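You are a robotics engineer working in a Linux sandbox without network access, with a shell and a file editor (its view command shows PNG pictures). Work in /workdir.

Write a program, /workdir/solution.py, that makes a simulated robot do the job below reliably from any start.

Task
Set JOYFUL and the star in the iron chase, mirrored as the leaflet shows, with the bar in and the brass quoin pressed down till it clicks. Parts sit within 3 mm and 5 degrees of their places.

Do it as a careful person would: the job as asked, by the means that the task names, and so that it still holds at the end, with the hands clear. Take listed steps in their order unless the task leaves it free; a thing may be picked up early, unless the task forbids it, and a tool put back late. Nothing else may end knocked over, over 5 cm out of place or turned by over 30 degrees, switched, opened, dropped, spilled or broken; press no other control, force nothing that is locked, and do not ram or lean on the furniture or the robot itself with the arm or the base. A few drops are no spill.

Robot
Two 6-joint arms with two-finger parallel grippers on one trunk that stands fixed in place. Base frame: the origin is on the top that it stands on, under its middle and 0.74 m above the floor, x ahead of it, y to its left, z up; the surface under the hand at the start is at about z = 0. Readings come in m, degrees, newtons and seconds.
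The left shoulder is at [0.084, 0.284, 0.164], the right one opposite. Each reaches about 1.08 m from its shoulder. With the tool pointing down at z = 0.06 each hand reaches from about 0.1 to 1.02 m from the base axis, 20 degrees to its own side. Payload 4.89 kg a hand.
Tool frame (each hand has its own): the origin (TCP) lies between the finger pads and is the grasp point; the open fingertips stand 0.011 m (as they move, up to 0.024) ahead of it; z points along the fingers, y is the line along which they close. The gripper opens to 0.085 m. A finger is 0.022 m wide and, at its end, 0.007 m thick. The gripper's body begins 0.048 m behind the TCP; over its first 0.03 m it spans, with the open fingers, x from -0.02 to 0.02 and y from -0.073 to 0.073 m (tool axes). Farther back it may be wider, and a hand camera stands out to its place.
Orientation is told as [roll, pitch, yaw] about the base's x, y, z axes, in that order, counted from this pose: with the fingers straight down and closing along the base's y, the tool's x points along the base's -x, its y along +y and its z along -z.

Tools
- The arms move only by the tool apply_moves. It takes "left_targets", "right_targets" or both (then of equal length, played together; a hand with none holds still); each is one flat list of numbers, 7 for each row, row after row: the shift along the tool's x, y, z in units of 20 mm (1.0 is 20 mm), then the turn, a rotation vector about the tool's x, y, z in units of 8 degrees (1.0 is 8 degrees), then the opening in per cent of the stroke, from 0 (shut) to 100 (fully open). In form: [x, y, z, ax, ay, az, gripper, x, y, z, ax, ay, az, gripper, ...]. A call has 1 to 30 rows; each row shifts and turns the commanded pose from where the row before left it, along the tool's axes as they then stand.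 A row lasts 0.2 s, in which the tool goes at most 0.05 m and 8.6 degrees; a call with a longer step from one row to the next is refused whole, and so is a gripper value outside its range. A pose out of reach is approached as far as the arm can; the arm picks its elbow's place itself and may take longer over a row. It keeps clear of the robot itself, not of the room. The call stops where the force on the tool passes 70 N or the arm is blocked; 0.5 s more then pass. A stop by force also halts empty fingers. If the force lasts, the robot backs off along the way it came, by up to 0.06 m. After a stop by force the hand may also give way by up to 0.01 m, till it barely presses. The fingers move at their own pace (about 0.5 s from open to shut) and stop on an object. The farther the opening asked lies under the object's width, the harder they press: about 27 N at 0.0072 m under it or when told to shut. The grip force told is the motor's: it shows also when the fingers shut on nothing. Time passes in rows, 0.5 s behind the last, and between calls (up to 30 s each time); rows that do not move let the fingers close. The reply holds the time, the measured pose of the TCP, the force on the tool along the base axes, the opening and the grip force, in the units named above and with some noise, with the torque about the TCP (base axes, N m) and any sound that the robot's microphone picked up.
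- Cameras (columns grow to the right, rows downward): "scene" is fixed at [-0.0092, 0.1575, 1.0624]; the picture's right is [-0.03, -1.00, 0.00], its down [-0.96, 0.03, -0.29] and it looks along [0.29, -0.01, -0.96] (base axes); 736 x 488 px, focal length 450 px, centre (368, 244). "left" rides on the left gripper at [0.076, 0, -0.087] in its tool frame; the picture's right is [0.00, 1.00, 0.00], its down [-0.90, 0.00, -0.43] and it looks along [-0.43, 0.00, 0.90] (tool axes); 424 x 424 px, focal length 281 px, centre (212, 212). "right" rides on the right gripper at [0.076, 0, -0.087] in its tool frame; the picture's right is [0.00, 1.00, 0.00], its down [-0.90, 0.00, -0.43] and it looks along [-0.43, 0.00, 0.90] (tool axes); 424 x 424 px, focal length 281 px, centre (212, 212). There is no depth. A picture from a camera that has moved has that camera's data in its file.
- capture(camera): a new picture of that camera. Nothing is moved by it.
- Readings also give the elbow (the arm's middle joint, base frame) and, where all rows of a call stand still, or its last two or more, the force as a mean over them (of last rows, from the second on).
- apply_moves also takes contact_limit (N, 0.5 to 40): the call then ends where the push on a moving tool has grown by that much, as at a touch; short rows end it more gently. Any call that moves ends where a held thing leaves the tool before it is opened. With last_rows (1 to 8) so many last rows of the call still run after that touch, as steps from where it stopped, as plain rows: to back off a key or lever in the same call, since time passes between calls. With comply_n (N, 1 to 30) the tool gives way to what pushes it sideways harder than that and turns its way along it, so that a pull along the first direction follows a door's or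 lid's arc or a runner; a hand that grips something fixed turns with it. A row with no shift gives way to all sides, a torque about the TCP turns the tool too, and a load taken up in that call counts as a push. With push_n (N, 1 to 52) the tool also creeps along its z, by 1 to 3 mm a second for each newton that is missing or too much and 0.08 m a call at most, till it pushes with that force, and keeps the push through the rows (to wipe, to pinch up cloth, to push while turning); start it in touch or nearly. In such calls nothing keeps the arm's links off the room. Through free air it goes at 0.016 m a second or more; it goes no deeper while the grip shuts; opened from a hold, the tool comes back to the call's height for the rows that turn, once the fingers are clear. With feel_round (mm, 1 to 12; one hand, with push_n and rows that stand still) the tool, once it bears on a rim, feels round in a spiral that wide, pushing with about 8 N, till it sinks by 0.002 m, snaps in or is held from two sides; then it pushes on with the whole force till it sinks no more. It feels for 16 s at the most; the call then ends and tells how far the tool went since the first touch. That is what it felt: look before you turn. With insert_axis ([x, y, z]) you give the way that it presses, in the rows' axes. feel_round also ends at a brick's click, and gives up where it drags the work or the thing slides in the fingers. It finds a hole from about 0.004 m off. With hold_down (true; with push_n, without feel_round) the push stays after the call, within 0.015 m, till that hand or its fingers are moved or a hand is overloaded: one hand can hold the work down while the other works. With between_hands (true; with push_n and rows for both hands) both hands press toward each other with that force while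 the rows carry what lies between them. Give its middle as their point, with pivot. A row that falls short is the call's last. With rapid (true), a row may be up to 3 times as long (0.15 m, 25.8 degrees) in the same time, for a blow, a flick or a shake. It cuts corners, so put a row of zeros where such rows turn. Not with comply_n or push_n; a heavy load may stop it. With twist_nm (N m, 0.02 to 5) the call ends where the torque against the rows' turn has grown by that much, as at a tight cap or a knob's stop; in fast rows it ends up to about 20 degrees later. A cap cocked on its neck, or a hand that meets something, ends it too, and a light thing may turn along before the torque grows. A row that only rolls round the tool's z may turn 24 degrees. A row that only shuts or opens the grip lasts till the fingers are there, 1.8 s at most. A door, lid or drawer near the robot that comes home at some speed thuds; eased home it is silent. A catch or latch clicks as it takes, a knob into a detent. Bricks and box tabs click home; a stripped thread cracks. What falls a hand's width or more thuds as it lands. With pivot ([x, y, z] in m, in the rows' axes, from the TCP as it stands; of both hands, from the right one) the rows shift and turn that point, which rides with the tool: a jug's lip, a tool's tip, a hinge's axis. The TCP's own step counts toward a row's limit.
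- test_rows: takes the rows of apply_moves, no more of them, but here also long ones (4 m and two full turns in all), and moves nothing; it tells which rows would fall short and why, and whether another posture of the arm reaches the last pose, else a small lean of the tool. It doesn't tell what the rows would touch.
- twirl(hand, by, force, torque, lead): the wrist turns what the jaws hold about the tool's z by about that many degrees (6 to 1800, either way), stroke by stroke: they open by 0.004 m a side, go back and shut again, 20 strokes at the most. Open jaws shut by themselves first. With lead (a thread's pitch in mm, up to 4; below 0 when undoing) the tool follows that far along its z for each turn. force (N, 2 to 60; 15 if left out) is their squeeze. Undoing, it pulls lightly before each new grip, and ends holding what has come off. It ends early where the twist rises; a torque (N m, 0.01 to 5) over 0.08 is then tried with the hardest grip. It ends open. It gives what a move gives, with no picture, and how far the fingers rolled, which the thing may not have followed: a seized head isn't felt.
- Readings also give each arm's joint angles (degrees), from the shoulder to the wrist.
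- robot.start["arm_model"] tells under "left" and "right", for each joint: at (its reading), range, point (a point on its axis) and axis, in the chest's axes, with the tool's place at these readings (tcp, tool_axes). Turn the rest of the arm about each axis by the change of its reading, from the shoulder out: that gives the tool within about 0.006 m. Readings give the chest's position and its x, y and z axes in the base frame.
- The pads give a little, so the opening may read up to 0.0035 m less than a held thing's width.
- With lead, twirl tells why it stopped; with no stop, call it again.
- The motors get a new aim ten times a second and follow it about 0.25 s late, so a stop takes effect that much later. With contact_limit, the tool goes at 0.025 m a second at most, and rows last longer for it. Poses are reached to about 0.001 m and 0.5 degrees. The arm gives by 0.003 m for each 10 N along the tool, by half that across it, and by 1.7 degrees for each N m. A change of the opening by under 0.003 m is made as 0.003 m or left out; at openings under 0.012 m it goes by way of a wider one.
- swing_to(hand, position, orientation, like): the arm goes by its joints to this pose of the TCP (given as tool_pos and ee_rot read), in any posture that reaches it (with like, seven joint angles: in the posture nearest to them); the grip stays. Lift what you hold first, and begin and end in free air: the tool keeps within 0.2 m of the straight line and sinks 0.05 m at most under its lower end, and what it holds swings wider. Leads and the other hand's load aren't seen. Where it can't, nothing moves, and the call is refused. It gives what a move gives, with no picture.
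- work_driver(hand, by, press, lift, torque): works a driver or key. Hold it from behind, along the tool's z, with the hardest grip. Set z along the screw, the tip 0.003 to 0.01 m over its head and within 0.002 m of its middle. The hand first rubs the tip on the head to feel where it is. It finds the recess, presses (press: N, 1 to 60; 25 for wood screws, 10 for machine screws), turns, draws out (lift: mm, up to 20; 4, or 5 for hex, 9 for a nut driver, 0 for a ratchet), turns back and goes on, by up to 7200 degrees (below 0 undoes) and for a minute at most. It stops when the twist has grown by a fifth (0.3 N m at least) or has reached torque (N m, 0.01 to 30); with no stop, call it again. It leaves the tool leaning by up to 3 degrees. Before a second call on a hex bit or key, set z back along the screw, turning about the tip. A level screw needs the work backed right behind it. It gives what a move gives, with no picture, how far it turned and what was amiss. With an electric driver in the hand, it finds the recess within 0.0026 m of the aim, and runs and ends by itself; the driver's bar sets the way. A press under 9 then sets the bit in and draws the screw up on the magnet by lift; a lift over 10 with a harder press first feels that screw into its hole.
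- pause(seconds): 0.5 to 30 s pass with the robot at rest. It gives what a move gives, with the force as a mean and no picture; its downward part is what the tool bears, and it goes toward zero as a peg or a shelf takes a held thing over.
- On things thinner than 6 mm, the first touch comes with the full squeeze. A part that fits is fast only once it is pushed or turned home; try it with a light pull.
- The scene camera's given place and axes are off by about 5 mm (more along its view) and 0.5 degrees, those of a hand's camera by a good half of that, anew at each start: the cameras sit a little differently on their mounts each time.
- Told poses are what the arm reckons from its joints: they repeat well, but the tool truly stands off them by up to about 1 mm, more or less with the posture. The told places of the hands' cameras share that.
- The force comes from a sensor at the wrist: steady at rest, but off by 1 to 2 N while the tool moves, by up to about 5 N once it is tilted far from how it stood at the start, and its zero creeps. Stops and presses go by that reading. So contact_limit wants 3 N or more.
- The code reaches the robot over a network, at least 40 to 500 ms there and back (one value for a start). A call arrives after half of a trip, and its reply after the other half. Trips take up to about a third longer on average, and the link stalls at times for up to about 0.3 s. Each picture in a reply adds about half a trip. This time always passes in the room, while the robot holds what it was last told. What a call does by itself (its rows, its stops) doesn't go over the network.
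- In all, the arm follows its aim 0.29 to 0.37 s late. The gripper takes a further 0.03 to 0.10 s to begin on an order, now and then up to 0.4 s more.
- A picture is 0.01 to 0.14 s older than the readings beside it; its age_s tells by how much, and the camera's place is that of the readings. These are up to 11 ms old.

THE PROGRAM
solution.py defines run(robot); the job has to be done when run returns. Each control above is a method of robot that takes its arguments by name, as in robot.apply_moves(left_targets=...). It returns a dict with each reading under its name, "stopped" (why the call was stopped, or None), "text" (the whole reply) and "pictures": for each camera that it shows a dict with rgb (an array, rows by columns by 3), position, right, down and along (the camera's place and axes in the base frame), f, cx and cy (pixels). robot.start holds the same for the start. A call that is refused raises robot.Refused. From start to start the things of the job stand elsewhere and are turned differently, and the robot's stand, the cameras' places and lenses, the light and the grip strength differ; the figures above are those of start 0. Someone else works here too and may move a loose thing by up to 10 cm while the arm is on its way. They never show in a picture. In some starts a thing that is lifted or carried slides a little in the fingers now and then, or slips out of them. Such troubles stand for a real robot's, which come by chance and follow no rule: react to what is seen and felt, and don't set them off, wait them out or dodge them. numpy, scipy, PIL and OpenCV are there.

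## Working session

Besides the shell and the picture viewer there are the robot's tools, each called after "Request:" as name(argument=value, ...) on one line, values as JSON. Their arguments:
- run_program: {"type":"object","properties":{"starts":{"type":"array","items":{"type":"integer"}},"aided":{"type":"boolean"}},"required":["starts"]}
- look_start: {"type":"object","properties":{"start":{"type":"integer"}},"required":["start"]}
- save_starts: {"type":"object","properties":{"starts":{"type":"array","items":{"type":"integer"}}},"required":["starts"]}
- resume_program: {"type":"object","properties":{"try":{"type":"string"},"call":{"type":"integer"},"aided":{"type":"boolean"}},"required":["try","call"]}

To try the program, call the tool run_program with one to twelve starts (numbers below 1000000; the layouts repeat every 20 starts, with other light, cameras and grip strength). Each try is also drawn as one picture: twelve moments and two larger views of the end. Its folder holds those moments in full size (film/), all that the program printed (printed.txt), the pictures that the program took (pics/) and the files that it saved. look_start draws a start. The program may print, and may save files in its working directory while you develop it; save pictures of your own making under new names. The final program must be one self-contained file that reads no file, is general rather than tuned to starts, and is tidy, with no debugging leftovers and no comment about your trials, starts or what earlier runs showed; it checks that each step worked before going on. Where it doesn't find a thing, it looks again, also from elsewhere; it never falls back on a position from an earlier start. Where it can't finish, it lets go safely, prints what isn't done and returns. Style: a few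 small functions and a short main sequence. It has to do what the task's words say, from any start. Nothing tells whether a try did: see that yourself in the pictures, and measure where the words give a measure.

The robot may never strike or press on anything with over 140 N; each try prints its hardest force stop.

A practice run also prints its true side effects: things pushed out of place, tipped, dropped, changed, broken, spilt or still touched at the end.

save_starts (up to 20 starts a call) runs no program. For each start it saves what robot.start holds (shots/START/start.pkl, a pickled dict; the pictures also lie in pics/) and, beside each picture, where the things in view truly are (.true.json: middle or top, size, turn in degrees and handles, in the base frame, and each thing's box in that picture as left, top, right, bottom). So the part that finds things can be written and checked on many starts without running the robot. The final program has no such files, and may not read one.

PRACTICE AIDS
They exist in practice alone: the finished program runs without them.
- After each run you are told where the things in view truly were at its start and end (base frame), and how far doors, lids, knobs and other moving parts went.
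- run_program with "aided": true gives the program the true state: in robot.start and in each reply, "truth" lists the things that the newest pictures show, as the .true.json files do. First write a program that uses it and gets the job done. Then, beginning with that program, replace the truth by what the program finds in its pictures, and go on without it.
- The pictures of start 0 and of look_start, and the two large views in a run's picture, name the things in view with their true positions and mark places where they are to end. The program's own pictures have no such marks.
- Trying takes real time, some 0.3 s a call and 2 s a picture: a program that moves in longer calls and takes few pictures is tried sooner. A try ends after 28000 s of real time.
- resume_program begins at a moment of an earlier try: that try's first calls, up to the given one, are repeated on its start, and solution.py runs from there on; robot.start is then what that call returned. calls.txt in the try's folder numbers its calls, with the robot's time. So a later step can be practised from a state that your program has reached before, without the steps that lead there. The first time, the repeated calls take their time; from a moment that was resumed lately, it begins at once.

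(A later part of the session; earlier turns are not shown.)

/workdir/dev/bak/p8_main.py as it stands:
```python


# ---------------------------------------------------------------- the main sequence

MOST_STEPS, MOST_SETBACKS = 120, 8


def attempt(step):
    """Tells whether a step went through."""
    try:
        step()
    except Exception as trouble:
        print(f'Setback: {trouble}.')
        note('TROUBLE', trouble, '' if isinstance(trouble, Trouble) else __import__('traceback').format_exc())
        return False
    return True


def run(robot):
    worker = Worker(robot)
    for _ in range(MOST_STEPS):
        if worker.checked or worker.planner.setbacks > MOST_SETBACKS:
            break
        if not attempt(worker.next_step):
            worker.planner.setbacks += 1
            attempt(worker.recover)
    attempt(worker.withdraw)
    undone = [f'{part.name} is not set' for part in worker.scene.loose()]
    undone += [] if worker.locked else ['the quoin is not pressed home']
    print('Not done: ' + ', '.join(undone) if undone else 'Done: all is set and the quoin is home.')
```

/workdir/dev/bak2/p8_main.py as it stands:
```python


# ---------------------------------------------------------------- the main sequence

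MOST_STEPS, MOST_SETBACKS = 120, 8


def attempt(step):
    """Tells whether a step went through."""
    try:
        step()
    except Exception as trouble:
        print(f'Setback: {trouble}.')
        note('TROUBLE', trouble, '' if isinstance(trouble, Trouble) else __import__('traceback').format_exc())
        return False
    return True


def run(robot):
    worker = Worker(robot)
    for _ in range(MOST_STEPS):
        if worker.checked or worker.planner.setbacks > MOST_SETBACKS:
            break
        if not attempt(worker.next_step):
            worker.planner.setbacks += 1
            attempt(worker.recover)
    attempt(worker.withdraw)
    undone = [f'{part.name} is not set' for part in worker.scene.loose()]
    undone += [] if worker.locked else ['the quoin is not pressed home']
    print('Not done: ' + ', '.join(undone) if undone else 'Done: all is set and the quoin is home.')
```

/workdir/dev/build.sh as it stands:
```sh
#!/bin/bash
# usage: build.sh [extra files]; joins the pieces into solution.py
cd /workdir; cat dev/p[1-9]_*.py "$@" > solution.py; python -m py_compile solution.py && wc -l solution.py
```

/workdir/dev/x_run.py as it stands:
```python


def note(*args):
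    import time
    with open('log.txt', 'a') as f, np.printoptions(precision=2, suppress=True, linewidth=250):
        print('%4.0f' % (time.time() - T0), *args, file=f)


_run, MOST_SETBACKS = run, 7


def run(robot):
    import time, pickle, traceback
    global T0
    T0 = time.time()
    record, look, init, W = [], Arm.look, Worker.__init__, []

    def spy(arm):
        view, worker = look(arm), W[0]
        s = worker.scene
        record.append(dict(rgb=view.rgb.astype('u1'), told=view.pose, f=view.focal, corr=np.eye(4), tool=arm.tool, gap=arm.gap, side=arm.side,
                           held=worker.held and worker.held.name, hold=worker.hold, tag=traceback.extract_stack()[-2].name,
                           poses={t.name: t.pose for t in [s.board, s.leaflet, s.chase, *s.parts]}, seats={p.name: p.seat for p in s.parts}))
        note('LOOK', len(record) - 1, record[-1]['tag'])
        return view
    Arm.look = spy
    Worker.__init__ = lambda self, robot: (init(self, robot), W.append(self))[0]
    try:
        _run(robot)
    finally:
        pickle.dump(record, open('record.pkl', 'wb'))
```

```bash
cd /workdir; cat dev/p5_arm.py dev/p6_plan.py
```

```text
# ---------------------------------------------------------------- the arms

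OPEN = 85


def pointing(at, yaw=0, pitch=0):
    """Tool pose with the fingers down, pitched and then turned about the vertical."""
    return pose(at, yaw * Z) @ pose(turn=(180 + pitch) * Y)


class Arm:
    """One arm with its gripper and camera."""

    def __init__(self, robot, side):
        self.robot, self.side, self.outward = robot, side, 1 if side == 'left' else -1
        self.shoulder = 1000 * np.add(robot.start['arm_model'][side]['point'][0],
                                      robot.start['chest position'])
        self.clicked = False
        self.read(robot.start)
        self.aim, self.opening = self.tool, OPEN
        self.mount = between(self.tool, camera_pose(robot.start['pictures'][side]))
        self.measured = False
        self.parking = pointing((560, self.outward * 286, 450))
        self.other_arm = [(10, -self.outward * 215, 100), (155, -self.outward * 490, 660)]

    def read(self, reply):
        turn = Rotation.from_euler('xyz', reply[self.side + '_ee_rot'], degrees=True)
        self.tool = pose(np.multiply(reply[self.side + '_tool_pos'], 1000),
                         turn.as_rotvec(degrees=True)) @ pointing((0, 0, 0))
        self.gap = reply[self.side + '_finger_gap'] * 1000
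        self.force, self.reply = np.array(reply[self.side + '_contact_force']), reply
        heard = [line for line in reply['text'].splitlines() if line.startswith('heard')]
        self.clicked |= any(word in line for line in heard for word in ('snap', 'click'))
        if heard: note('HEARD', heard)

    def look(self):
        self.read(self.robot.pause(seconds=0.5))
        if differ(self.aim, self.tool, 2, 2):
            self.aim = self.tool
        picture = self.robot.capture(camera=self.side)['pictures'][self.side]
        return View(picture, self.tool @ self.mount, make_hand(self.gap, self.tool))

    def wrist(self, at, along):
        """For a tool at this point and direction: its wrist, the wrist's axis and the arm's normal."""
        centre = at - 242 * along
        x, y, _ = centre - self.shoulder
        pan = np.arctan2(y, x) + self.outward * np.arcsin(134 / max(np.hypot(x, y), 134))
        across = np.array([-np.sin(pan), np.cos(pan), 0])
        return centre, unit(np.cross(across, along)), across

    def roll(self, tool):
        _, axis, _ = self.wrist(tool[:3, 3], tool[:3, 2])
        return np.degrees(np.arctan2(-axis @ tool[:3, 1], axis @ tool[:3, 0]))

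    def wrist_joints(self, tool):
        """Points in the wrist's housings, or None where the arm cannot hold this pose well."""
        centre, axis, across = self.wrist(tool[:3, 3], tool[:3, 2])
        elbow_side = centre + 100 * axis + self.outward * 134 * across
        if (np.linalg.norm((centre - self.shoulder)[:2]) < 190 or abs(self.roll(tool)) > 168
                or not 160 < np.linalg.norm(elbow_side - self.shoulder) < 795
                or abs(across @ tool[:3, 2]) > 0.9):
            return None
        return np.array([centre, centre + 100 * axis, elbow_side, centre + 70 * tool[:3, 2]])

    def path(self, start, goal, step=40, bow=0):
        """Poses along a line, with the last joint going the way that its range allows."""
        rolls = self.roll(start), self.roll(goal)
        count = int(1 + max((np.linalg.norm(goal[:3, 3] - start[:3, 3]) + 3 * abs(bow)) / step,
                            (abs(rolls[1] - rolls[0]) + angle(start[:3, 2], goal[:3, 2])) / 8))
        while True:
            poses = []
            for share in np.linspace(0, 1, count + 1):
                frame = shifted(start + (goal - start) * share, 4 * share * (1 - share) * bow * X)
                along = unit(frame[:3, 2])
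                _, axis, _ = self.wrist(frame[:3, 3], along)
                x = rotate(pose(turn=along * np.interp(share, (0, 1), rolls)), axis)
                frame[:3, :3] = np.c_[x, np.cross(along, x), along]
                poses.append(frame)
            poses = np.array(poses)
            turns = np.linalg.norm(turn_of(between(poses[:-1], poses[1:])), axis=1)
            if turns.max() < 8.3 or count > 90:
                return list(poses[1:])
            count += 1 + count // 8

    def rows(self, poses):
        steps = between(np.array([self.aim] + poses[:-1]), np.array(poses))
        opening = np.full(len(poses), self.opening / OPEN * 100)
        rows = np.c_[steps[:, :3, 3] / 20, turn_of(steps) / 8, opening]
        return {self.side + '_targets': rows.ravel().tolist()}

    def reaches(self, poses):
        """Whether the robot itself finds these poses, taken in turn, in reach."""
        sparse = poses[::-1][::1 + len(poses) // 29][::-1]
        try:
            return 'fall short' not in self.robot.test_rows(**self.rows(sparse))['text']
        except self.robot.Refused:
            return False

    def play(self, poses, **options):
        """Goes through the poses, one to a row. Tells whether it got there without being stopped."""
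        for first in range(0, len(poses), 30):
            chunk = poses[first:first + 30]
            try:
                self.read(self.robot.apply_moves(**self.rows(chunk), **options))
            except self.robot.Refused as refusal:
                raise Trouble(f'a move was refused: {refusal}')
            self.aim = chunk[-1]
            if self.reply['stopped'] or differ(self.aim, self.tool, 5, 3):
                note('SHORT', between(self.aim, self.tool)[:3, 3], self.force, self.reply['stopped'] or [l for l in self.reply['text'].split('\n') if not l.startswith(('left', 'right', 'chest', 'time'))])
                self.aim = self.tool
                return False
        return True

    def move(self, goal, step=40, rest=0, **options):
        return self.play(self.path(self.aim, goal, step) + [goal] * rest, **options)

    def steer(self, goal, step=4, **options):
        """Moves as near to a pose as the motors' steps of 1 mm and half a degree allow."""
        turn, shift = turn_of(goal @ np.linalg.inv(self.tool)), (goal - self.tool)[:3, 3]
        change = np.r_[np.round(shift), np.round(2 * turn) / 2 * (np.abs(turn) > 0.6)]
        return self.move(nudged(self.aim, change, np.eye(3)), step, 1, **options)

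    def push(self, force, by=0 * X):
        """Bears down with a force while it shifts. Tells whether the hand kept its height."""
        kept = self.play([shifted(self.aim, by * i / 8) for i in range(1, 9)], push_n=force)
        self.aim = self.tool
        return kept

    def grip(self, opening):
        self.opening = float(np.clip(opening, 0, OPEN))
        self.play([self.aim])


# ---------------------------------------------------------------- planning

# A way to hold a part: its pose in the tool's frame and its width between the pads.
Grasp = namedtuple('Grasp', 'hold width cost')
Transfer = namedtuple('Transfer', 'arm grasp opening goal')
APPROACH, HOVER = 45, 32


@lru_cache(None)
def hand_skin(gap):
    """Points on the hand in the tool's frame, and the margin that each is to keep."""
    boxes = make_hand(gap).boxes + WRIST_BOXES
    points = np.concatenate([box_skin(box, 4 if box[1][2] > 0 else 14) for box in boxes])
    return points, np.clip((tip_ahead(gap) - 20 - points[:, 2]) / 8, 0, 10)


def breadth(part, hold):
    """How much room a part that is held in this way takes between the pads."""
    return np.abs(hold[1, :3]) @ np.ptp(part.skin, axis=0)


@lru_cache(None)
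def grasps(part, loose):
    """Ways to hold a part by two opposite faces, square on or aslant, by the rim or deeply.

    Loose ones take it far off its middle, or with the pads askew to its faces.
    """
    found = []
    for axis, sign, turn in product(np.flatnonzero(part.size < 60), (1, -1), range(0, 360, 15)):
        y = sign * np.eye(3)[axis]
        z = rotate(pose(turn=turn * y), np.eye(3)[axis - 1])
        x, ways_in = np.cross(y, z), part.half / (np.abs(z) + 1e-9)
        middle, entered = ways_in.min(), ways_in.argmin()
        aside = np.diag(part.size)[3 - axis - entered] / 4.5 if loose else 2.5 * x
        depths = ((min(middle, 20), 0), (7, 1), (5, 2))[:2 if loose else 3]
        for (depth, cost), shift, skew in product(depths, (0, 1, -1),
                                                  (0, 10, -10, 20, -20) if loose else (0,)):
            tool = np.eye(4)
            tool[:3] = np.c_[x, y, z, z * (depth - middle - tip_ahead(part.size[axis])) + shift * aside]
            hold = nudged(np.linalg.inv(tool), (0, 0, 0, skew, 0, 0), np.eye(3))
            cost += np.linalg.norm(shift * aside) / 8 + abs(skew) / 4
            found.append(Grasp(hold, breadth(part, hold), cost))
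    return found


def backed(tool, by):
    return tool @ pose(-by * Z)


def raised(tool, height):
    return shifted(tool, max(0, height - tool[2, 3]) * Z)


class Planner:
    """Finds grasps, free spots and ways among the things of a scene."""

    def __init__(self, scene):
        self.scene, self.setbacks, self.dice = scene, 0, np.random.default_rng(0)

    def room(self, arm, tool, gaps, part=None):
        """How much room the hand has at a pose with these openings; below 0 it cannot be there."""
        joints = arm.wrist_joints(tool)
        if joints is None:
            return -1
        points, margins = map(np.concatenate, zip(*[hand_skin(round(gap)) for gap in gaps]))
        points = np.r_[place(tool, points), joints]
        distances = np.minimum(self.scene.clearance(points, part), box_distance(points, arm.other_arm))
        return (distances - np.r_[margins, 72, 72, 72, 55]).min()

    def way(self, arm, start, goal, gap, part=None, hold=None):
        """Poses that lead up, across and down to the goal, as low as is free, or None."""
        def free(tool):
            return self.room(arm, tool, [gap], part) > 3 and (
                hold is None or self.scene.clearance(place(tool @ hold, part.skin), part).min() > 5)

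        step = 35 if hold is None else 18
        for height, bow in product((0, 90, 115, 160, 230, 320, 400), (0, 50, -50, 120, -120)):
            first, last = raised(start, height), raised(goal, height)
            across = arm.path(first, last, step, bow)
            if len(across) < 90 and all(map(free, across[::-1])):
                up = arm.path(start, first, step) + [first] * 2 if first[2, 3] > start[2, 3] else []
                down = [last] * 2 + arm.path(last, goal, step) if last[2, 3] > goal[2, 3] else []
                return up + across + down
        return None

    def spots(self, part, count=3):
        """The roomiest places on the board, where a part can be put down for a new grip."""
        grid = np.array(list(product(range(-60, 81, 20), range(-220, 221, 20), [200.])))
        points, found = place(self.scene.board.pose, grid), []
        things = [thing for thing in self.scene.hiding() if thing is not part]
        taken = np.concatenate([place(thing.pose, box_skin(thing.boxes[0], 10)) for thing in things])
        space = np.linalg.norm(points[:, None, :2] - taken[:, :2], axis=2).min(1)
        bare = np.array([np.sum(np.linalg.norm((self.scene.bare_mat - point)[:, :2], axis=1) < 30)
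                         for point in points])
        score = (np.minimum(space, 65) + 80 * bare / bare.max()
                 - np.abs(points[:, 0] - 310) / 8 - np.abs(points[:, 1]) / 20)
        for point in points[np.argsort(-score)]:
            if len(found) < count and all(np.linalg.norm(point - other) > 50 for other in found):
                found.append(point)
        return [point * (1, 1, 0) + BOARD[2] * Z for point in found]

    def rests(self, part, rolls):
        """Poses on free spots in which a part is so many rolls from face up."""
        turns = pose(turn=stances(part)[rolls])
        for spot, stance, yaw in product(self.spots(part), turns, (0, 180, 90, -90)):
            frame = pose(spot, (heading(self.scene.board.pose) + yaw) * Z) @ stance
            frame = shifted(frame, -rotate(frame, part.skin)[:, 2].min() * Z)
            points = place(frame, part.skin)
            if ((abs(frame[0, 2]) < 0.5 or part.name == 'bar') and self.scene.level(points).min() > 1
                    and self.scene.clearance(points + 8 * Z, part).min() > 7):
                yield frame

    def slide(self, part):
        """The shortest free shift along the board that gets a part well clear of the others."""
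        others = [thing for thing in self.scene.hiding() if thing is not part]
        points, middle = place(part.pose, part.skin[::3]) + 2 * Z, part.pose[None, :3, 3]
        least = min(0, self.scene.clearance(points, part).min()) - 1.5
        wanted = distance_to(others, middle)[0] + 25
        for length, yaw in product(range(30, 141, 10), range(0, 360, 15)):
            step = rotate(pose(turn=(heading(self.scene.chase.pose) + yaw) * Z), length * X)
            if distance_to(others, middle + step)[0] > wanted and all(
                    self.scene.clearance(points + share * step, part).min() > least
                    for share in np.linspace(0, 1, length // 8)):
                return step
        return None

    def transfers(self, arm, part, goals, loose):
        """Ways for an arm to take a part to one of the goals, the better ones first.

        After repeated setbacks the order is stirred up, so that other ways get their turn.
        """
        options, found, openings = [], [], {}
        along = np.array([grasp.hold[2, :3] for grasp in grasps(part, loose)])
        for goal in goals:
            leans = np.array([angle(rotate(frame, along), -Z) for frame in (part.pose, goal)])
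            for i in np.flatnonzero(leans.max(0) < 65):
                grasp, stir = grasps(part, loose)[i], 3 * max(0, self.setbacks - 1) * self.dice.random()
                options.append((grasp.cost + leans[:, i].sum() / 15 + stir, i, grasp, goal))
        for cost, i, grasp, goal in sorted(options, key=lambda option: option[0]):
            while found and found[0][0] < cost:
                yield found.pop(0)[1]
            tool, end = (frame @ np.linalg.inv(grasp.hold) for frame in (part.pose, goal))
            if i not in openings:
                openings[i] = self.opening(arm, tool, grasp.width, part)
            opening, room = openings[i]
            end_room = room > 0.5 and self.room(arm, end, [grasp.width], part)
            if end_room > 0.3:
                cost += max(0, 4 - room) + max(0, 2 - end_room) + (grasp.width + 14 - opening) / 6
                cost += abs(arm.roll(tool) - arm.roll(end)) / 300 + max(0, abs(arm.roll(end)) - 140) / 15
                found.append((cost, Transfer(arm, grasp, opening, goal)))
                found.sort(key=lambda item: item[0])
        yield from (transfer for _, transfer in found)

    def opening(self, arm, tool, width, part):
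        """How wide the fingers can come down around a part, and the room that they then have."""
        for opening in (width + 14, width + 10, width + 7):
            room = self.room(arm, tool, [opening], part)
            if room > 3:
                break
        return opening, min(room, self.room(arm, tool, [width], part))
```

```bash
cd /workdir; cat dev/p7_work.py dev/p8_main.py
```

```text
# ---------------------------------------------------------------- the work

# Points across the table that are looked at in turn while the board is not in sight.
SCAN_POINTS = np.array([(300, 0, 0), (300, -250, 0), (300, 250, 0)])
# Where the tool stands over the chase, with yaw and pitch, while its camera is measured.
MOUNT_VIEWS = [((0, 45, 90), -90, 0), ((40, -20, 70), 0, 20), ((0, 45, 90), 0, 0),
               ((0, -45, 90), 90, 0), ((10, 0, 110), 45, 10), ((10, 0, 110), -45, 10)]


def note(*args):
    pass


class Worker:
    """Both arms at work on a scene. One of them moves while the other is parked."""

    def __init__(self, robot):
        self.robot, self.scene = robot, Scene()
        self.planner = Planner(self.scene)
        self.arms = [Arm(robot, side) for side in ('right', 'left')]
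        self.held, self.hold, self.views, self.surveys = None, None, [], 0
        self.closed_up, self.locked, self.checked = set(), False, False

    @property
    def arm(self):
        return self.arms[0]

    # ------------------------------------------------------------ moving

    def try_travel(self, goal):
        """Goes to a pose if there is a free way within reach."""
        gap = self.arm.gap if self.held else self.arm.opening
        way = self.planner.way(self.arm, self.arm.aim, goal, gap, self.held, self.hold)
        if way is None or not self.arm.reaches(way):
            note('no way', self.arm.side, goal[:3, 3], way is None)
            return False
        if not self.arm.play(way + [goal] * 2):
            raise Trouble(f'the {self.arm.side} arm was stopped: {self.arm.reply["stopped"]}')
        return True

    def travel(self, goal):
        if not self.try_travel(goal):
            raise Trouble(f'the {self.arm.side} arm finds no free way')

    def use(self, arm):
        if arm is not self.arm:
            self.travel(self.arm.parking)
            self.arms.reverse()

    # ------------------------------------------------------------ looking

    def look_down(self, point):
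        """A view from high over this point of the table, or None where the arm cannot get there."""
        for back, height in ((0, 385), (40, 370), (90, 340)):
            tool = pointing((0, 0, 0), 0, 25)
            tool = shifted(tool, np.add(point, (-back, 0, height)) - (tool @ self.arm.mount)[:3, 3])
            if self.planner.room(self.arm, tool, [OPEN]) > 3 and self.try_travel(tool):
                return self.arm.look()
        return None

    def find_workplace(self):
        """Raises both arms and finds board, leaflet and chase, scanning the table if need be."""
        scene, scan = self.scene, cycle(SCAN_POINTS)
        for arm in self.arms:
            if not (arm.move(raised(arm.aim, 400)) and arm.move(arm.parking)):
                raise Trouble(f'the {arm.side} arm cannot be raised')
        picture = self.robot.capture(camera='scene')['pictures']['scene']
        middle = mat_middle(View(picture, camera_pose(picture)))
        for arm, ahead in product(self.arms[:], (110, 100, 110, 80, 130, 60)):
            self.use(arm)
            view = self.look_down((next(scan) if middle is None else middle) + ahead * X)
            if view:
                if scene.find_board(view) and scene.find_leaflet(view) and scene.find_chase(view):
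                    return
                middle = mat_middle(view)
        raise Trouble('board, leaflet and chase are not all to be seen')

    def measure_camera(self, arm):
        """Finds how the camera sits on a hand, by looking at the chase from several sides."""
        self.use(arm)
        chase, views = self.scene.chase, []
        for at, yaw, pitch in MOUNT_VIEWS:
            if len(views) < 4 and self.try_travel(pointing(chase.pose[:3, 3] + at, yaw, pitch)):
                views.append(arm.look())
        mount, quality = fit_mount(views, chase, arm.mount) if len(views) > 2 else (None, 0)
        note('mount', arm.side, quality, chase.pose[:3, 3], heading(chase.pose))
        if quality < 0.75:
            self.scene.chase.pose = None
            raise Trouble(f'the {arm.side} camera could not be measured')
        arm.mount, arm.measured = mount, True
        chase.pose[2, 3] = BOARD[2] + PLATE

    def survey(self):
        """Looks over the whole board from above, with the other arm too if need be."""
        scene, views, self.views = self.scene, self.views, []
        scene.forget_loose()
        for arm in self.arms[:]:
            self.use(arm)
            arm.grip(OPEN)
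            self.surveys += 1
            ahead = (110, 60, 10)[self.surveys % 3 - 1]
            points = scene.board.pose[:3, 3] + [(ahead, y * arm.outward, 0) for y in (170, 0, -170)]
            fresh = [view for view in map(self.look_down, points) if view]
            fresh.sort(key=lambda view: abs(view.eye[1] - scene.board.pose[1, 3]))
            if fresh:
                scene.review(fresh, views)
                if not scene.is_stale():
                    return
            views = fresh + views
        raise Trouble('not all that is needed next is to be seen')

    def measure(self, chase=True):
        """Measures in one picture how the part sits in the fingers, and where the chase is."""
        view, part, scene = self.arm.look(), self.held, self.scene
        part.pose = self.held_pose()
        if chase and not scene.follow_chase([view]):
            raise Trouble('the chase is not where it was')
        fit = fit_in_hand(view, part, scene.hiding())
        note('in hand', part.name, 'fit %.2f' % fit, 'moved', (between(self.arm.tool, part.pose) - self.hold)[:3, 3], turn_of(between(self.arm.tool, part.pose) @ np.linalg.inv(self.hold)))
        if fit < 0.4:
            raise Trouble(f'{part.name} cannot be made out in the fingers')
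        self.hold = between(self.arm.tool, part.pose)

    # ------------------------------------------------------------ handling

    def held_pose(self):
        """Where the held part is, provided that it is still between the fingers."""
        if self.arm.gap < breadth(self.held, self.hold) - 6:
            raise Trouble(f'{self.held.name} has slipped out of the fingers')
        return self.arm.tool @ self.hold

    def tool_for(self, frame):
        return frame @ np.linalg.inv(self.hold)

    def plan(self, part, goals, loose=False):
        """The best transfer of a part to one of the goals that an arm really can make, or None."""
        for arm in self.arms[:]:
            for _, transfer in zip(range(4), self.planner.transfers(arm, part, goals, loose)):
                self.use(arm)
                hold, width, _ = transfer.grasp
                tool, end = (frame @ np.linalg.inv(hold) for frame in (part.pose, transfer.goal))
                there = self.planner.way(arm, arm.aim, backed(tool, APPROACH), transfer.opening)
                over = there and self.planner.way(arm, shifted(tool, HOVER * Z),
                                                  shifted(end, HOVER * Z), width, part, hold)
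                if over and arm.reaches(there + [tool] * 3 + over + [end]):
                    return transfer
                note('plan rejected', arm.side, tool[:3, 3], there is None, over is None)
        return None

    def pick(self, part, transfer):
        """Lifts a part, unless a look from near by shows that the grip has to be planned anew."""
        arm, (hold, width, _) = self.arm, transfer.grasp
        arm.grip(transfer.opening)
        self.travel(backed(part.pose @ np.linalg.inv(hold), APPROACH))
        self.views = [arm.look()]
        before = part.pose
        if not self.scene.confirm(self.views, part):
            raise Trouble(f'{part.name} does not lie where it was seen')
        if part.seat is not None or differ(before, part.pose, 6, 8):
            return False
        self.views, tool = [], part.pose @ np.linalg.inv(hold)
        self.closed_up.discard(part.name)
        note('pick', part.name, 'rolls', rolls_needed(part, part.pose), arm.side, 'hold', hold[:3, 3], 'lean %.0f' % angle(tool[:3, 2], -Z), 'open %.0f' % transfer.opening, 'moved', (part.pose - before)[:3, 3], turn_of(between(before, part.pose)))
        if not (arm.move(backed(tool, 22), 8, 1) and arm.steer(tool, 3, contact_limit=6)):
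            raise Trouble(f'the fingers touched something beside {part.name}')
        arm.grip(0)
        note('gap', arm.gap, width)
        self.held, self.hold = part, squared(between(arm.tool, part.pose))
        if not breadth(part, self.hold) - 4 < arm.gap < width + 1.5:
            self.let_go(transfer.opening)
            raise Trouble(f'the fingers did not close on {part.name}')
        if not arm.move(shifted(arm.aim, HOVER * Z), 8):
            raise Trouble(f'{part.name} did not come up')
        return True

    def let_go(self, opening):
        """Opens the fingers and draws them back."""
        self.held.pose, self.held, self.hold = self.arm.tool @ self.hold, None, None
        self.arm.grip(opening)
        self.arm.move(backed(self.arm.aim, APPROACH), 8, 2)

    def lay(self, part, goal):
        """Puts the held part down on a free spot."""
        self.travel(self.tool_for(shifted(goal, HOVER * Z)))
        self.measure(chase=False)
        self.arm.steer(self.tool_for(shifted(goal, 5 * Z)), contact_limit=5)
        self.arm.steer(self.tool_for(shifted(goal, -1.5 * Z)), 1, contact_limit=4)
        self.let_go(self.arm.gap + 12)
        part.pose = goal

    def entry(self, target, height, wanted, beside=0):
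        """The pose at a height over a target in the chase that leaves the held part most room.

        Room beyond the wanted counts no more; that to other parts counts as larger by `beside`.
        """
        part, scene = self.held, self.scene
        fingers = place(np.linalg.inv(self.hold), hand_skin(round(self.arm.gap))[0])
        points = place(shifted(target, height * Z), np.r_[part.skin, fingers])
        points = place(scene.chase.pose, points[points[:, 2] < BODY + 4])
        others = [other for other in scene.parts if other.seat is not None]

        def badness(shift):
            at = points + rotate(scene.chase.pose, shift)
            room = np.minimum(distance_to([scene.chase], at), distance_to(others, at) + beside)
            return np.log(np.mean(np.exp(-3 * np.minimum(room, wanted)))) + 0.02 * shift @ shift

        best = np.zeros(3)
        for step in (1.5, 0.5, 0.15):
            best = min(best + step * np.array(list(product(range(-2, 3), range(-2, 3), [0]))), key=badness)
        return shifted(target, best + height * Z)

    def in_chase(self):
        """Pose of the held part in the frame of the chase."""
        return between(self.scene.chase.pose, self.held_pose())

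    def steer_part(self, frame, step=2, **options):
        """Brings the held part to a pose in the chase. Tells whether nothing was in its way."""
        before = self.arm.force[2]
        free = self.arm.steer(self.tool_for(self.scene.chase.pose @ frame), step, **options)
        now = self.in_chase()
        note('  steer', frame[:3, 3], 'err', (now - frame)[:3, 3], turn_of(between(frame, now)), 'F', self.arm.force)
        return free and self.arm.force[2] - before < 4

    def align(self, frame, within):
        """Brings the foot of the held part over a pose, by tilting where a whole mm is too much."""
        self.steer_part(frame)
        foot = -self.held.half[2] * Z
        for _ in range(5):
            miss = place(self.in_chase(), foot) - place(frame, foot)
            if (np.abs(miss[:2]) <= within).all():
                break
            miss = rotate(self.scene.chase.pose, miss * (np.abs(miss) > (*within, 99)))
            whole = np.round(miss) * (np.abs(miss) > 0.6)
            tilt = np.cross(Z, np.sign(miss) * (np.abs(miss) > 0.2)) / 2 * (not whole.any())
            self.arm.move(nudged(self.arm.aim, np.r_[-whole, tilt], np.eye(3)), rest=1)
            note('  align', place(self.in_chase(), foot) - place(frame, foot), whole, tilt, 'F', self.arm.force)

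    def sink(self, height, step=1.5):
        """Lowers the held part straight down to a height in the chase, unless it meets something."""
        before, drop = self.arm.force[2], self.in_chase()[2, 3] - height
        self.arm.move(shifted(self.arm.aim, -drop * Z), step, 1, contact_limit=6)
        note('  sink', '%.1f' % height, self.in_chase()[:3, 3], 'F', self.arm.force)
        return self.in_chase()[2, 3] < height + 1.5 and self.arm.force[2] - before < 6

    def enter(self, target):
        """Lowers the held part, by sight, first beside the other parts and then within the walls."""
        name, floor = self.held.name, target[2, 3]
        within = {'quoin': (0.6, 0.3), 'bar': (0.7, 0.45)}.get(name, (0.7, 0.7))
        self.measure()
        self.align(shifted(self.entry(target, 14, 3.5), (HOVER - 5 - 14) * Z), (1, 1))
        if not self.sink(floor + 16, 2):
            return False
        for aside in (0 * X, 0.6 * Y, -0.6 * Y, 0.7 * X, -0.7 * X, 1.2 * Y, -1.2 * Y):
            self.measure()
            self.align(shifted(self.entry(target, 4, 2, beside=name in TYPE), aside + 10 * Z), within)
            if self.sink(floor + 6, 1) and self.sink(floor + 3):
                return True
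        return False

    def insert(self, target):
        """Takes the held part to its place in the chase and lets it go there."""
        part, arm = self.held, self.arm
        self.travel(self.tool_for(self.scene.chase.pose @ shifted(target, HOVER * Z)))
        if not (self.enter(target) or self.enter(target)):
            raise Trouble(f'{part.name} does not go into its place')
        if part.name in TYPE:
            self.steer_part(shifted(target, 2.5 * Z), 1)
        self.sink(target[2, 3] - 0.5, 0.8)
        self.let_go(arm.gap + (6 if part.name == 'bar' else 10))
        if part.name != 'bar':
            return self.inspect(part)
        part.pose = self.scene.chase.pose @ place_in_chase(part)
        self.close_up(part)

    def inspect(self, part):
        views = [self.arm.look()]
        if not (self.scene.follow_chase(views) and self.scene.check_seat(views, part)):
            self.views = views
            raise Trouble(f'{part.name} does not sit in its place')

    def advance(self, part):
        """Moves a part into the chase, or else to where it can be gripped better."""
        if rolls_needed(part, part.pose) == 0:
            turns = [turn for turn in alike(part) if (part.pose @ turn)[2, 2] > 0]
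            part.pose = part.pose @ turns[0]
            targets = [release_in_chase(part) @ turn for turn in alike(part) if turn[2, 2] > 0]
            transfer = self.plan(part, [self.scene.chase.pose @ target for target in targets])
            if transfer:
                target = between(self.scene.chase.pose, transfer.goal)
                return self.pick(part, transfer) and self.insert(target)
        return self.shift(part)

    def shift(self, part):
        """Moves a part to a free spot, and if it can be done rolls it nearer to face up."""
        rolls = rolls_needed(part, part.pose)
        for left, loose in [(rolls - 1, False), (rolls, False), (rolls, True)][rolls == 0:]:
            if loose and self.planner.setbacks % 3 < 2:
                self.drag(part)
            goals = [goal for goal in self.planner.rests(part, left)
                     if left < rolls or np.linalg.norm((goal - part.pose)[:3, 3]) > 25]
            transfer = self.plan(part, goals, loose)
            if transfer:
                self.planner.setbacks += 0.5 * (left == rolls)
                return self.pick(part, transfer) and self.lay(part, transfer.goal)
        raise Trouble(f'there is no way to grip {part.name}')

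    def drag(self, part):
        """Slides a cramped part into the open with shut fingers on its top, if it can be done."""
        step = self.planner.slide(part)
        top = (*part.pose[:2, 3], place(part.pose, part.skin)[:, 2].max() + tip_ahead(0) + 2)
        tools = [pointing(top, heading(self.scene.chase.pose) + yaw) for yaw in (0, 180, 90, -90)]
        tool = None if step is None else self.stand_over(tools, 0)
        note('drag', part.name, step, tool is not None)
        if tool is None:
            return
        self.arm.steer(tool, 3, contact_limit=6)
        self.arm.push(5)
        for _ in range(6):
            if not self.arm.push(5, step / 6):
                break
        note('dragged', self.arm.tool[:3, 3] - tool[:3, 3], self.arm.force)
        raise Trouble(f'{part.name} had to be drawn into the open')

    def stand_over(self, tools, gap):
        """Brings an empty hand over the first of these poses that has room. Gives that pose."""
        for arm, tool in product(self.arms[:], tools):
            if self.planner.room(arm, tool, [gap]) > 0.5:
                self.use(arm)
                arm.grip(gap)
                if self.try_travel(backed(tool, HOVER)):
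                    return tool
        return None

    def in_the_way(self, part):
        """The set parts that have to be pushed up to the far wall before this one has room."""
        *blocks, bar, quoin = self.scene.parts
        ahead = [bar] if part is quoin else [
            block for block in blocks if part is bar and (block.seat - place_in_chase(block))[0, 3] < -0.9]
        return [other for other in ahead if other.name not in self.closed_up]

    def close_up(self, part):
        """Squeezes a block, or bar and row, against the far wall."""
        scene, (x, y, _) = self.scene, place_in_chase(part)[:3, 3]
        near, far = x - part.half[0], INNER_X + WALL
        gap = far - near + 22
        frames = [pointing(((near + far) / 2, y + aside, 9.5 + tip_ahead(gap)), yaw)
                  for aside in (0, 8, -8, 50, -50, 65, -65) for yaw in (90, -90)
                  if abs(aside) < part.half[1]]
        tool = self.stand_over(scene.chase.pose @ frames, gap)
        for other in scene.lying() if tool is None else ():
            if distance_to([other], place(scene.chase.pose, [(far + 10, y, 5)])) < 25:
                return self.shift(other)
        self.closed_up.add(part.name)
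        if tool is None:
            raise Trouble(f'no hand can get to {part.name}')
        arm, frame = self.arm, between(scene.chase.pose, tool)
        if not scene.follow_chase([arm.look()]):
            raise Trouble('the chase is not where it was')
        arm.steer(backed(scene.chase.pose @ frame, 18))
        if not arm.steer(scene.chase.pose @ frame, 2, contact_limit=6):
            raise Trouble(f'the fingers do not get down beside {part.name}')
        for closer in (10, 17, 26):
            arm.grip(gap - closer)
        note('squeeze', part.name, arm.gap, arm.force, arm.reply[arm.side + '_grip_force'])
        squeezed = arm.gap
        arm.grip(gap - 10)
        arm.move(backed(arm.aim, APPROACH), 6, 2)
        if squeezed > far - near + 2.5:
            raise Trouble(f'{part.name} does not close up')
        part.seat = None
        self.inspect(part)

    def press(self, quoin):
        """Presses on the quoin with shut fingers until it clicks."""
        top = place_in_chase(quoin)[:3, 3] + (0, 0, quoin.half[2] + tip_ahead(0))
        frames = [pointing(top + 5 * Z, yaw) for yaw in (0, 180, 90, -90)]
        tool = self.stand_over(self.scene.chase.pose @ frames, 0)
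        if tool is None:
            raise Trouble('no hand can get to the quoin')
        arm = self.arm
        arm.steer(tool, 3, contact_limit=6)
        for force in (20, 35, 50):
            if not arm.clicked and arm.tool[2, 3] < tool[2, 3] + 2:
                arm.push(force)
                note('press', force, arm.tool[2, 3] - tip_ahead(0), arm.force, arm.clicked, arm.reply['stopped'])
        arm.move(backed(arm.aim, APPROACH), 6)
        self.locked = any(arm.clicked for arm in self.arms)
        if not self.locked:
            quoin.seat = None
            raise Trouble('the quoin does not click')

    def recover(self):
        """Gets the hand empty and clear after a trouble, and forgets where the loose parts lie."""
        arm = self.arm
        arm.play([arm.aim])
        if self.held and arm.gap > 8:
            self.put_aside(self.held)
        self.held = self.hold = None
        self.closed_up.discard('bar')
        arm.move(raised(arm.aim, 120), 10)
        self.scene.forget_loose()

    def put_aside(self, part):
        """Puts the held part on a free spot, or where that fails on what is under it."""
        arm, rolls = self.arm, rolls_needed(part, self.arm.tool @ self.hold)
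        arm.move(raised(arm.aim, 90), 8)
        goals = sorted(self.planner.rests(part, rolls), key=lambda goal: np.linalg.norm(
            turn_of(between(arm.tool @ self.hold, goal))))
        for goal in goals[:9]:
            tool = self.tool_for(goal)
            if self.planner.room(arm, tool, [arm.gap], part) > 0 and self.try_travel(shifted(tool, HOVER * Z)):
                break
        arm.move(shifted(arm.aim, -(arm.tool @ self.hold)[2, 3] * Z), 1.5, contact_limit=6)
        self.let_go(arm.gap + 10)

    def withdraw(self):
        """Leaves both hands open and clear of the work."""
        self.recover()
        self.arm.grip(OPEN)
        self.try_travel(self.arm.parking)

    def next_step(self):
        """Does what is due next."""
        scene, loose = self.scene, self.scene.loose()
        unmeasured = [arm for arm in self.arms if not arm.measured]
        strays = [part for part in scene.lying()[1:] if scene.on_chase(part)]
        if scene.chase.pose is None:
            self.find_workplace()
        elif unmeasured:
            self.measure_camera(unmeasured[-1])
        elif self.locked:
            self.checked = True
            self.survey()
        elif scene.is_stale():
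            self.survey()
        elif not loose:
            self.press(scene.parts[-1])
        elif strays:
            self.shift(strays[0])
        elif self.in_the_way(loose[0]):
            self.close_up(self.in_the_way(loose[0])[0])
        else:
            self.advance(loose[0])
        self.planner.setbacks *= len(scene.loose()) >= len(loose)


# ---------------------------------------------------------------- the main sequence

MOST_STEPS, MOST_SETBACKS = 150, 12


def attempt(step):
    """Tells whether a step went through."""
    try:
        step()
    except Exception as trouble:
        print(f'Setback: {trouble}.')
        note('TROUBLE', trouble, '' if isinstance(trouble, Trouble) else __import__('traceback').format_exc())
        return False
    return True


def run(robot):
    worker = Worker(robot)
    for _ in range(MOST_STEPS):
        if worker.checked or worker.planner.setbacks > MOST_SETBACKS:
            break
        if not attempt(worker.next_step):
            worker.planner.setbacks += 1
            attempt(worker.recover)
    attempt(worker.withdraw)
    undone = [f'{part.name} is not set' for part in worker.scene.loose()]
    undone += [] if worker.locked else ['the quoin is not pressed home']
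    print('Not done: ' + ', '.join(undone) if undone else 'Done: all is set and the quoin is home.')
```

```bash
cd /workdir; bash dev/build.sh dev/x_run.py; grep -n "gremlin" solution.py | head; cat dev/lg.sh; ls runs | tail -5
```

```text
1738 solution.py
#!/bin/bash
# lg.sh pattern [grep regex]
for d in /workdir/runs/$1; do echo "== $(basename $d)"; grep -E "${2:-.}" $d/log.txt | sed 's/stopped in row [0-9]* ([a-z ]*): /STOP /; s/the force on the tool changed.*//; s/  */ /g; s/\[ /[/g; s/ \]/]/g' | cut -c1-${W:-190}; done
028_start50
028_start51
028_start52
028_start53
028_start54
```

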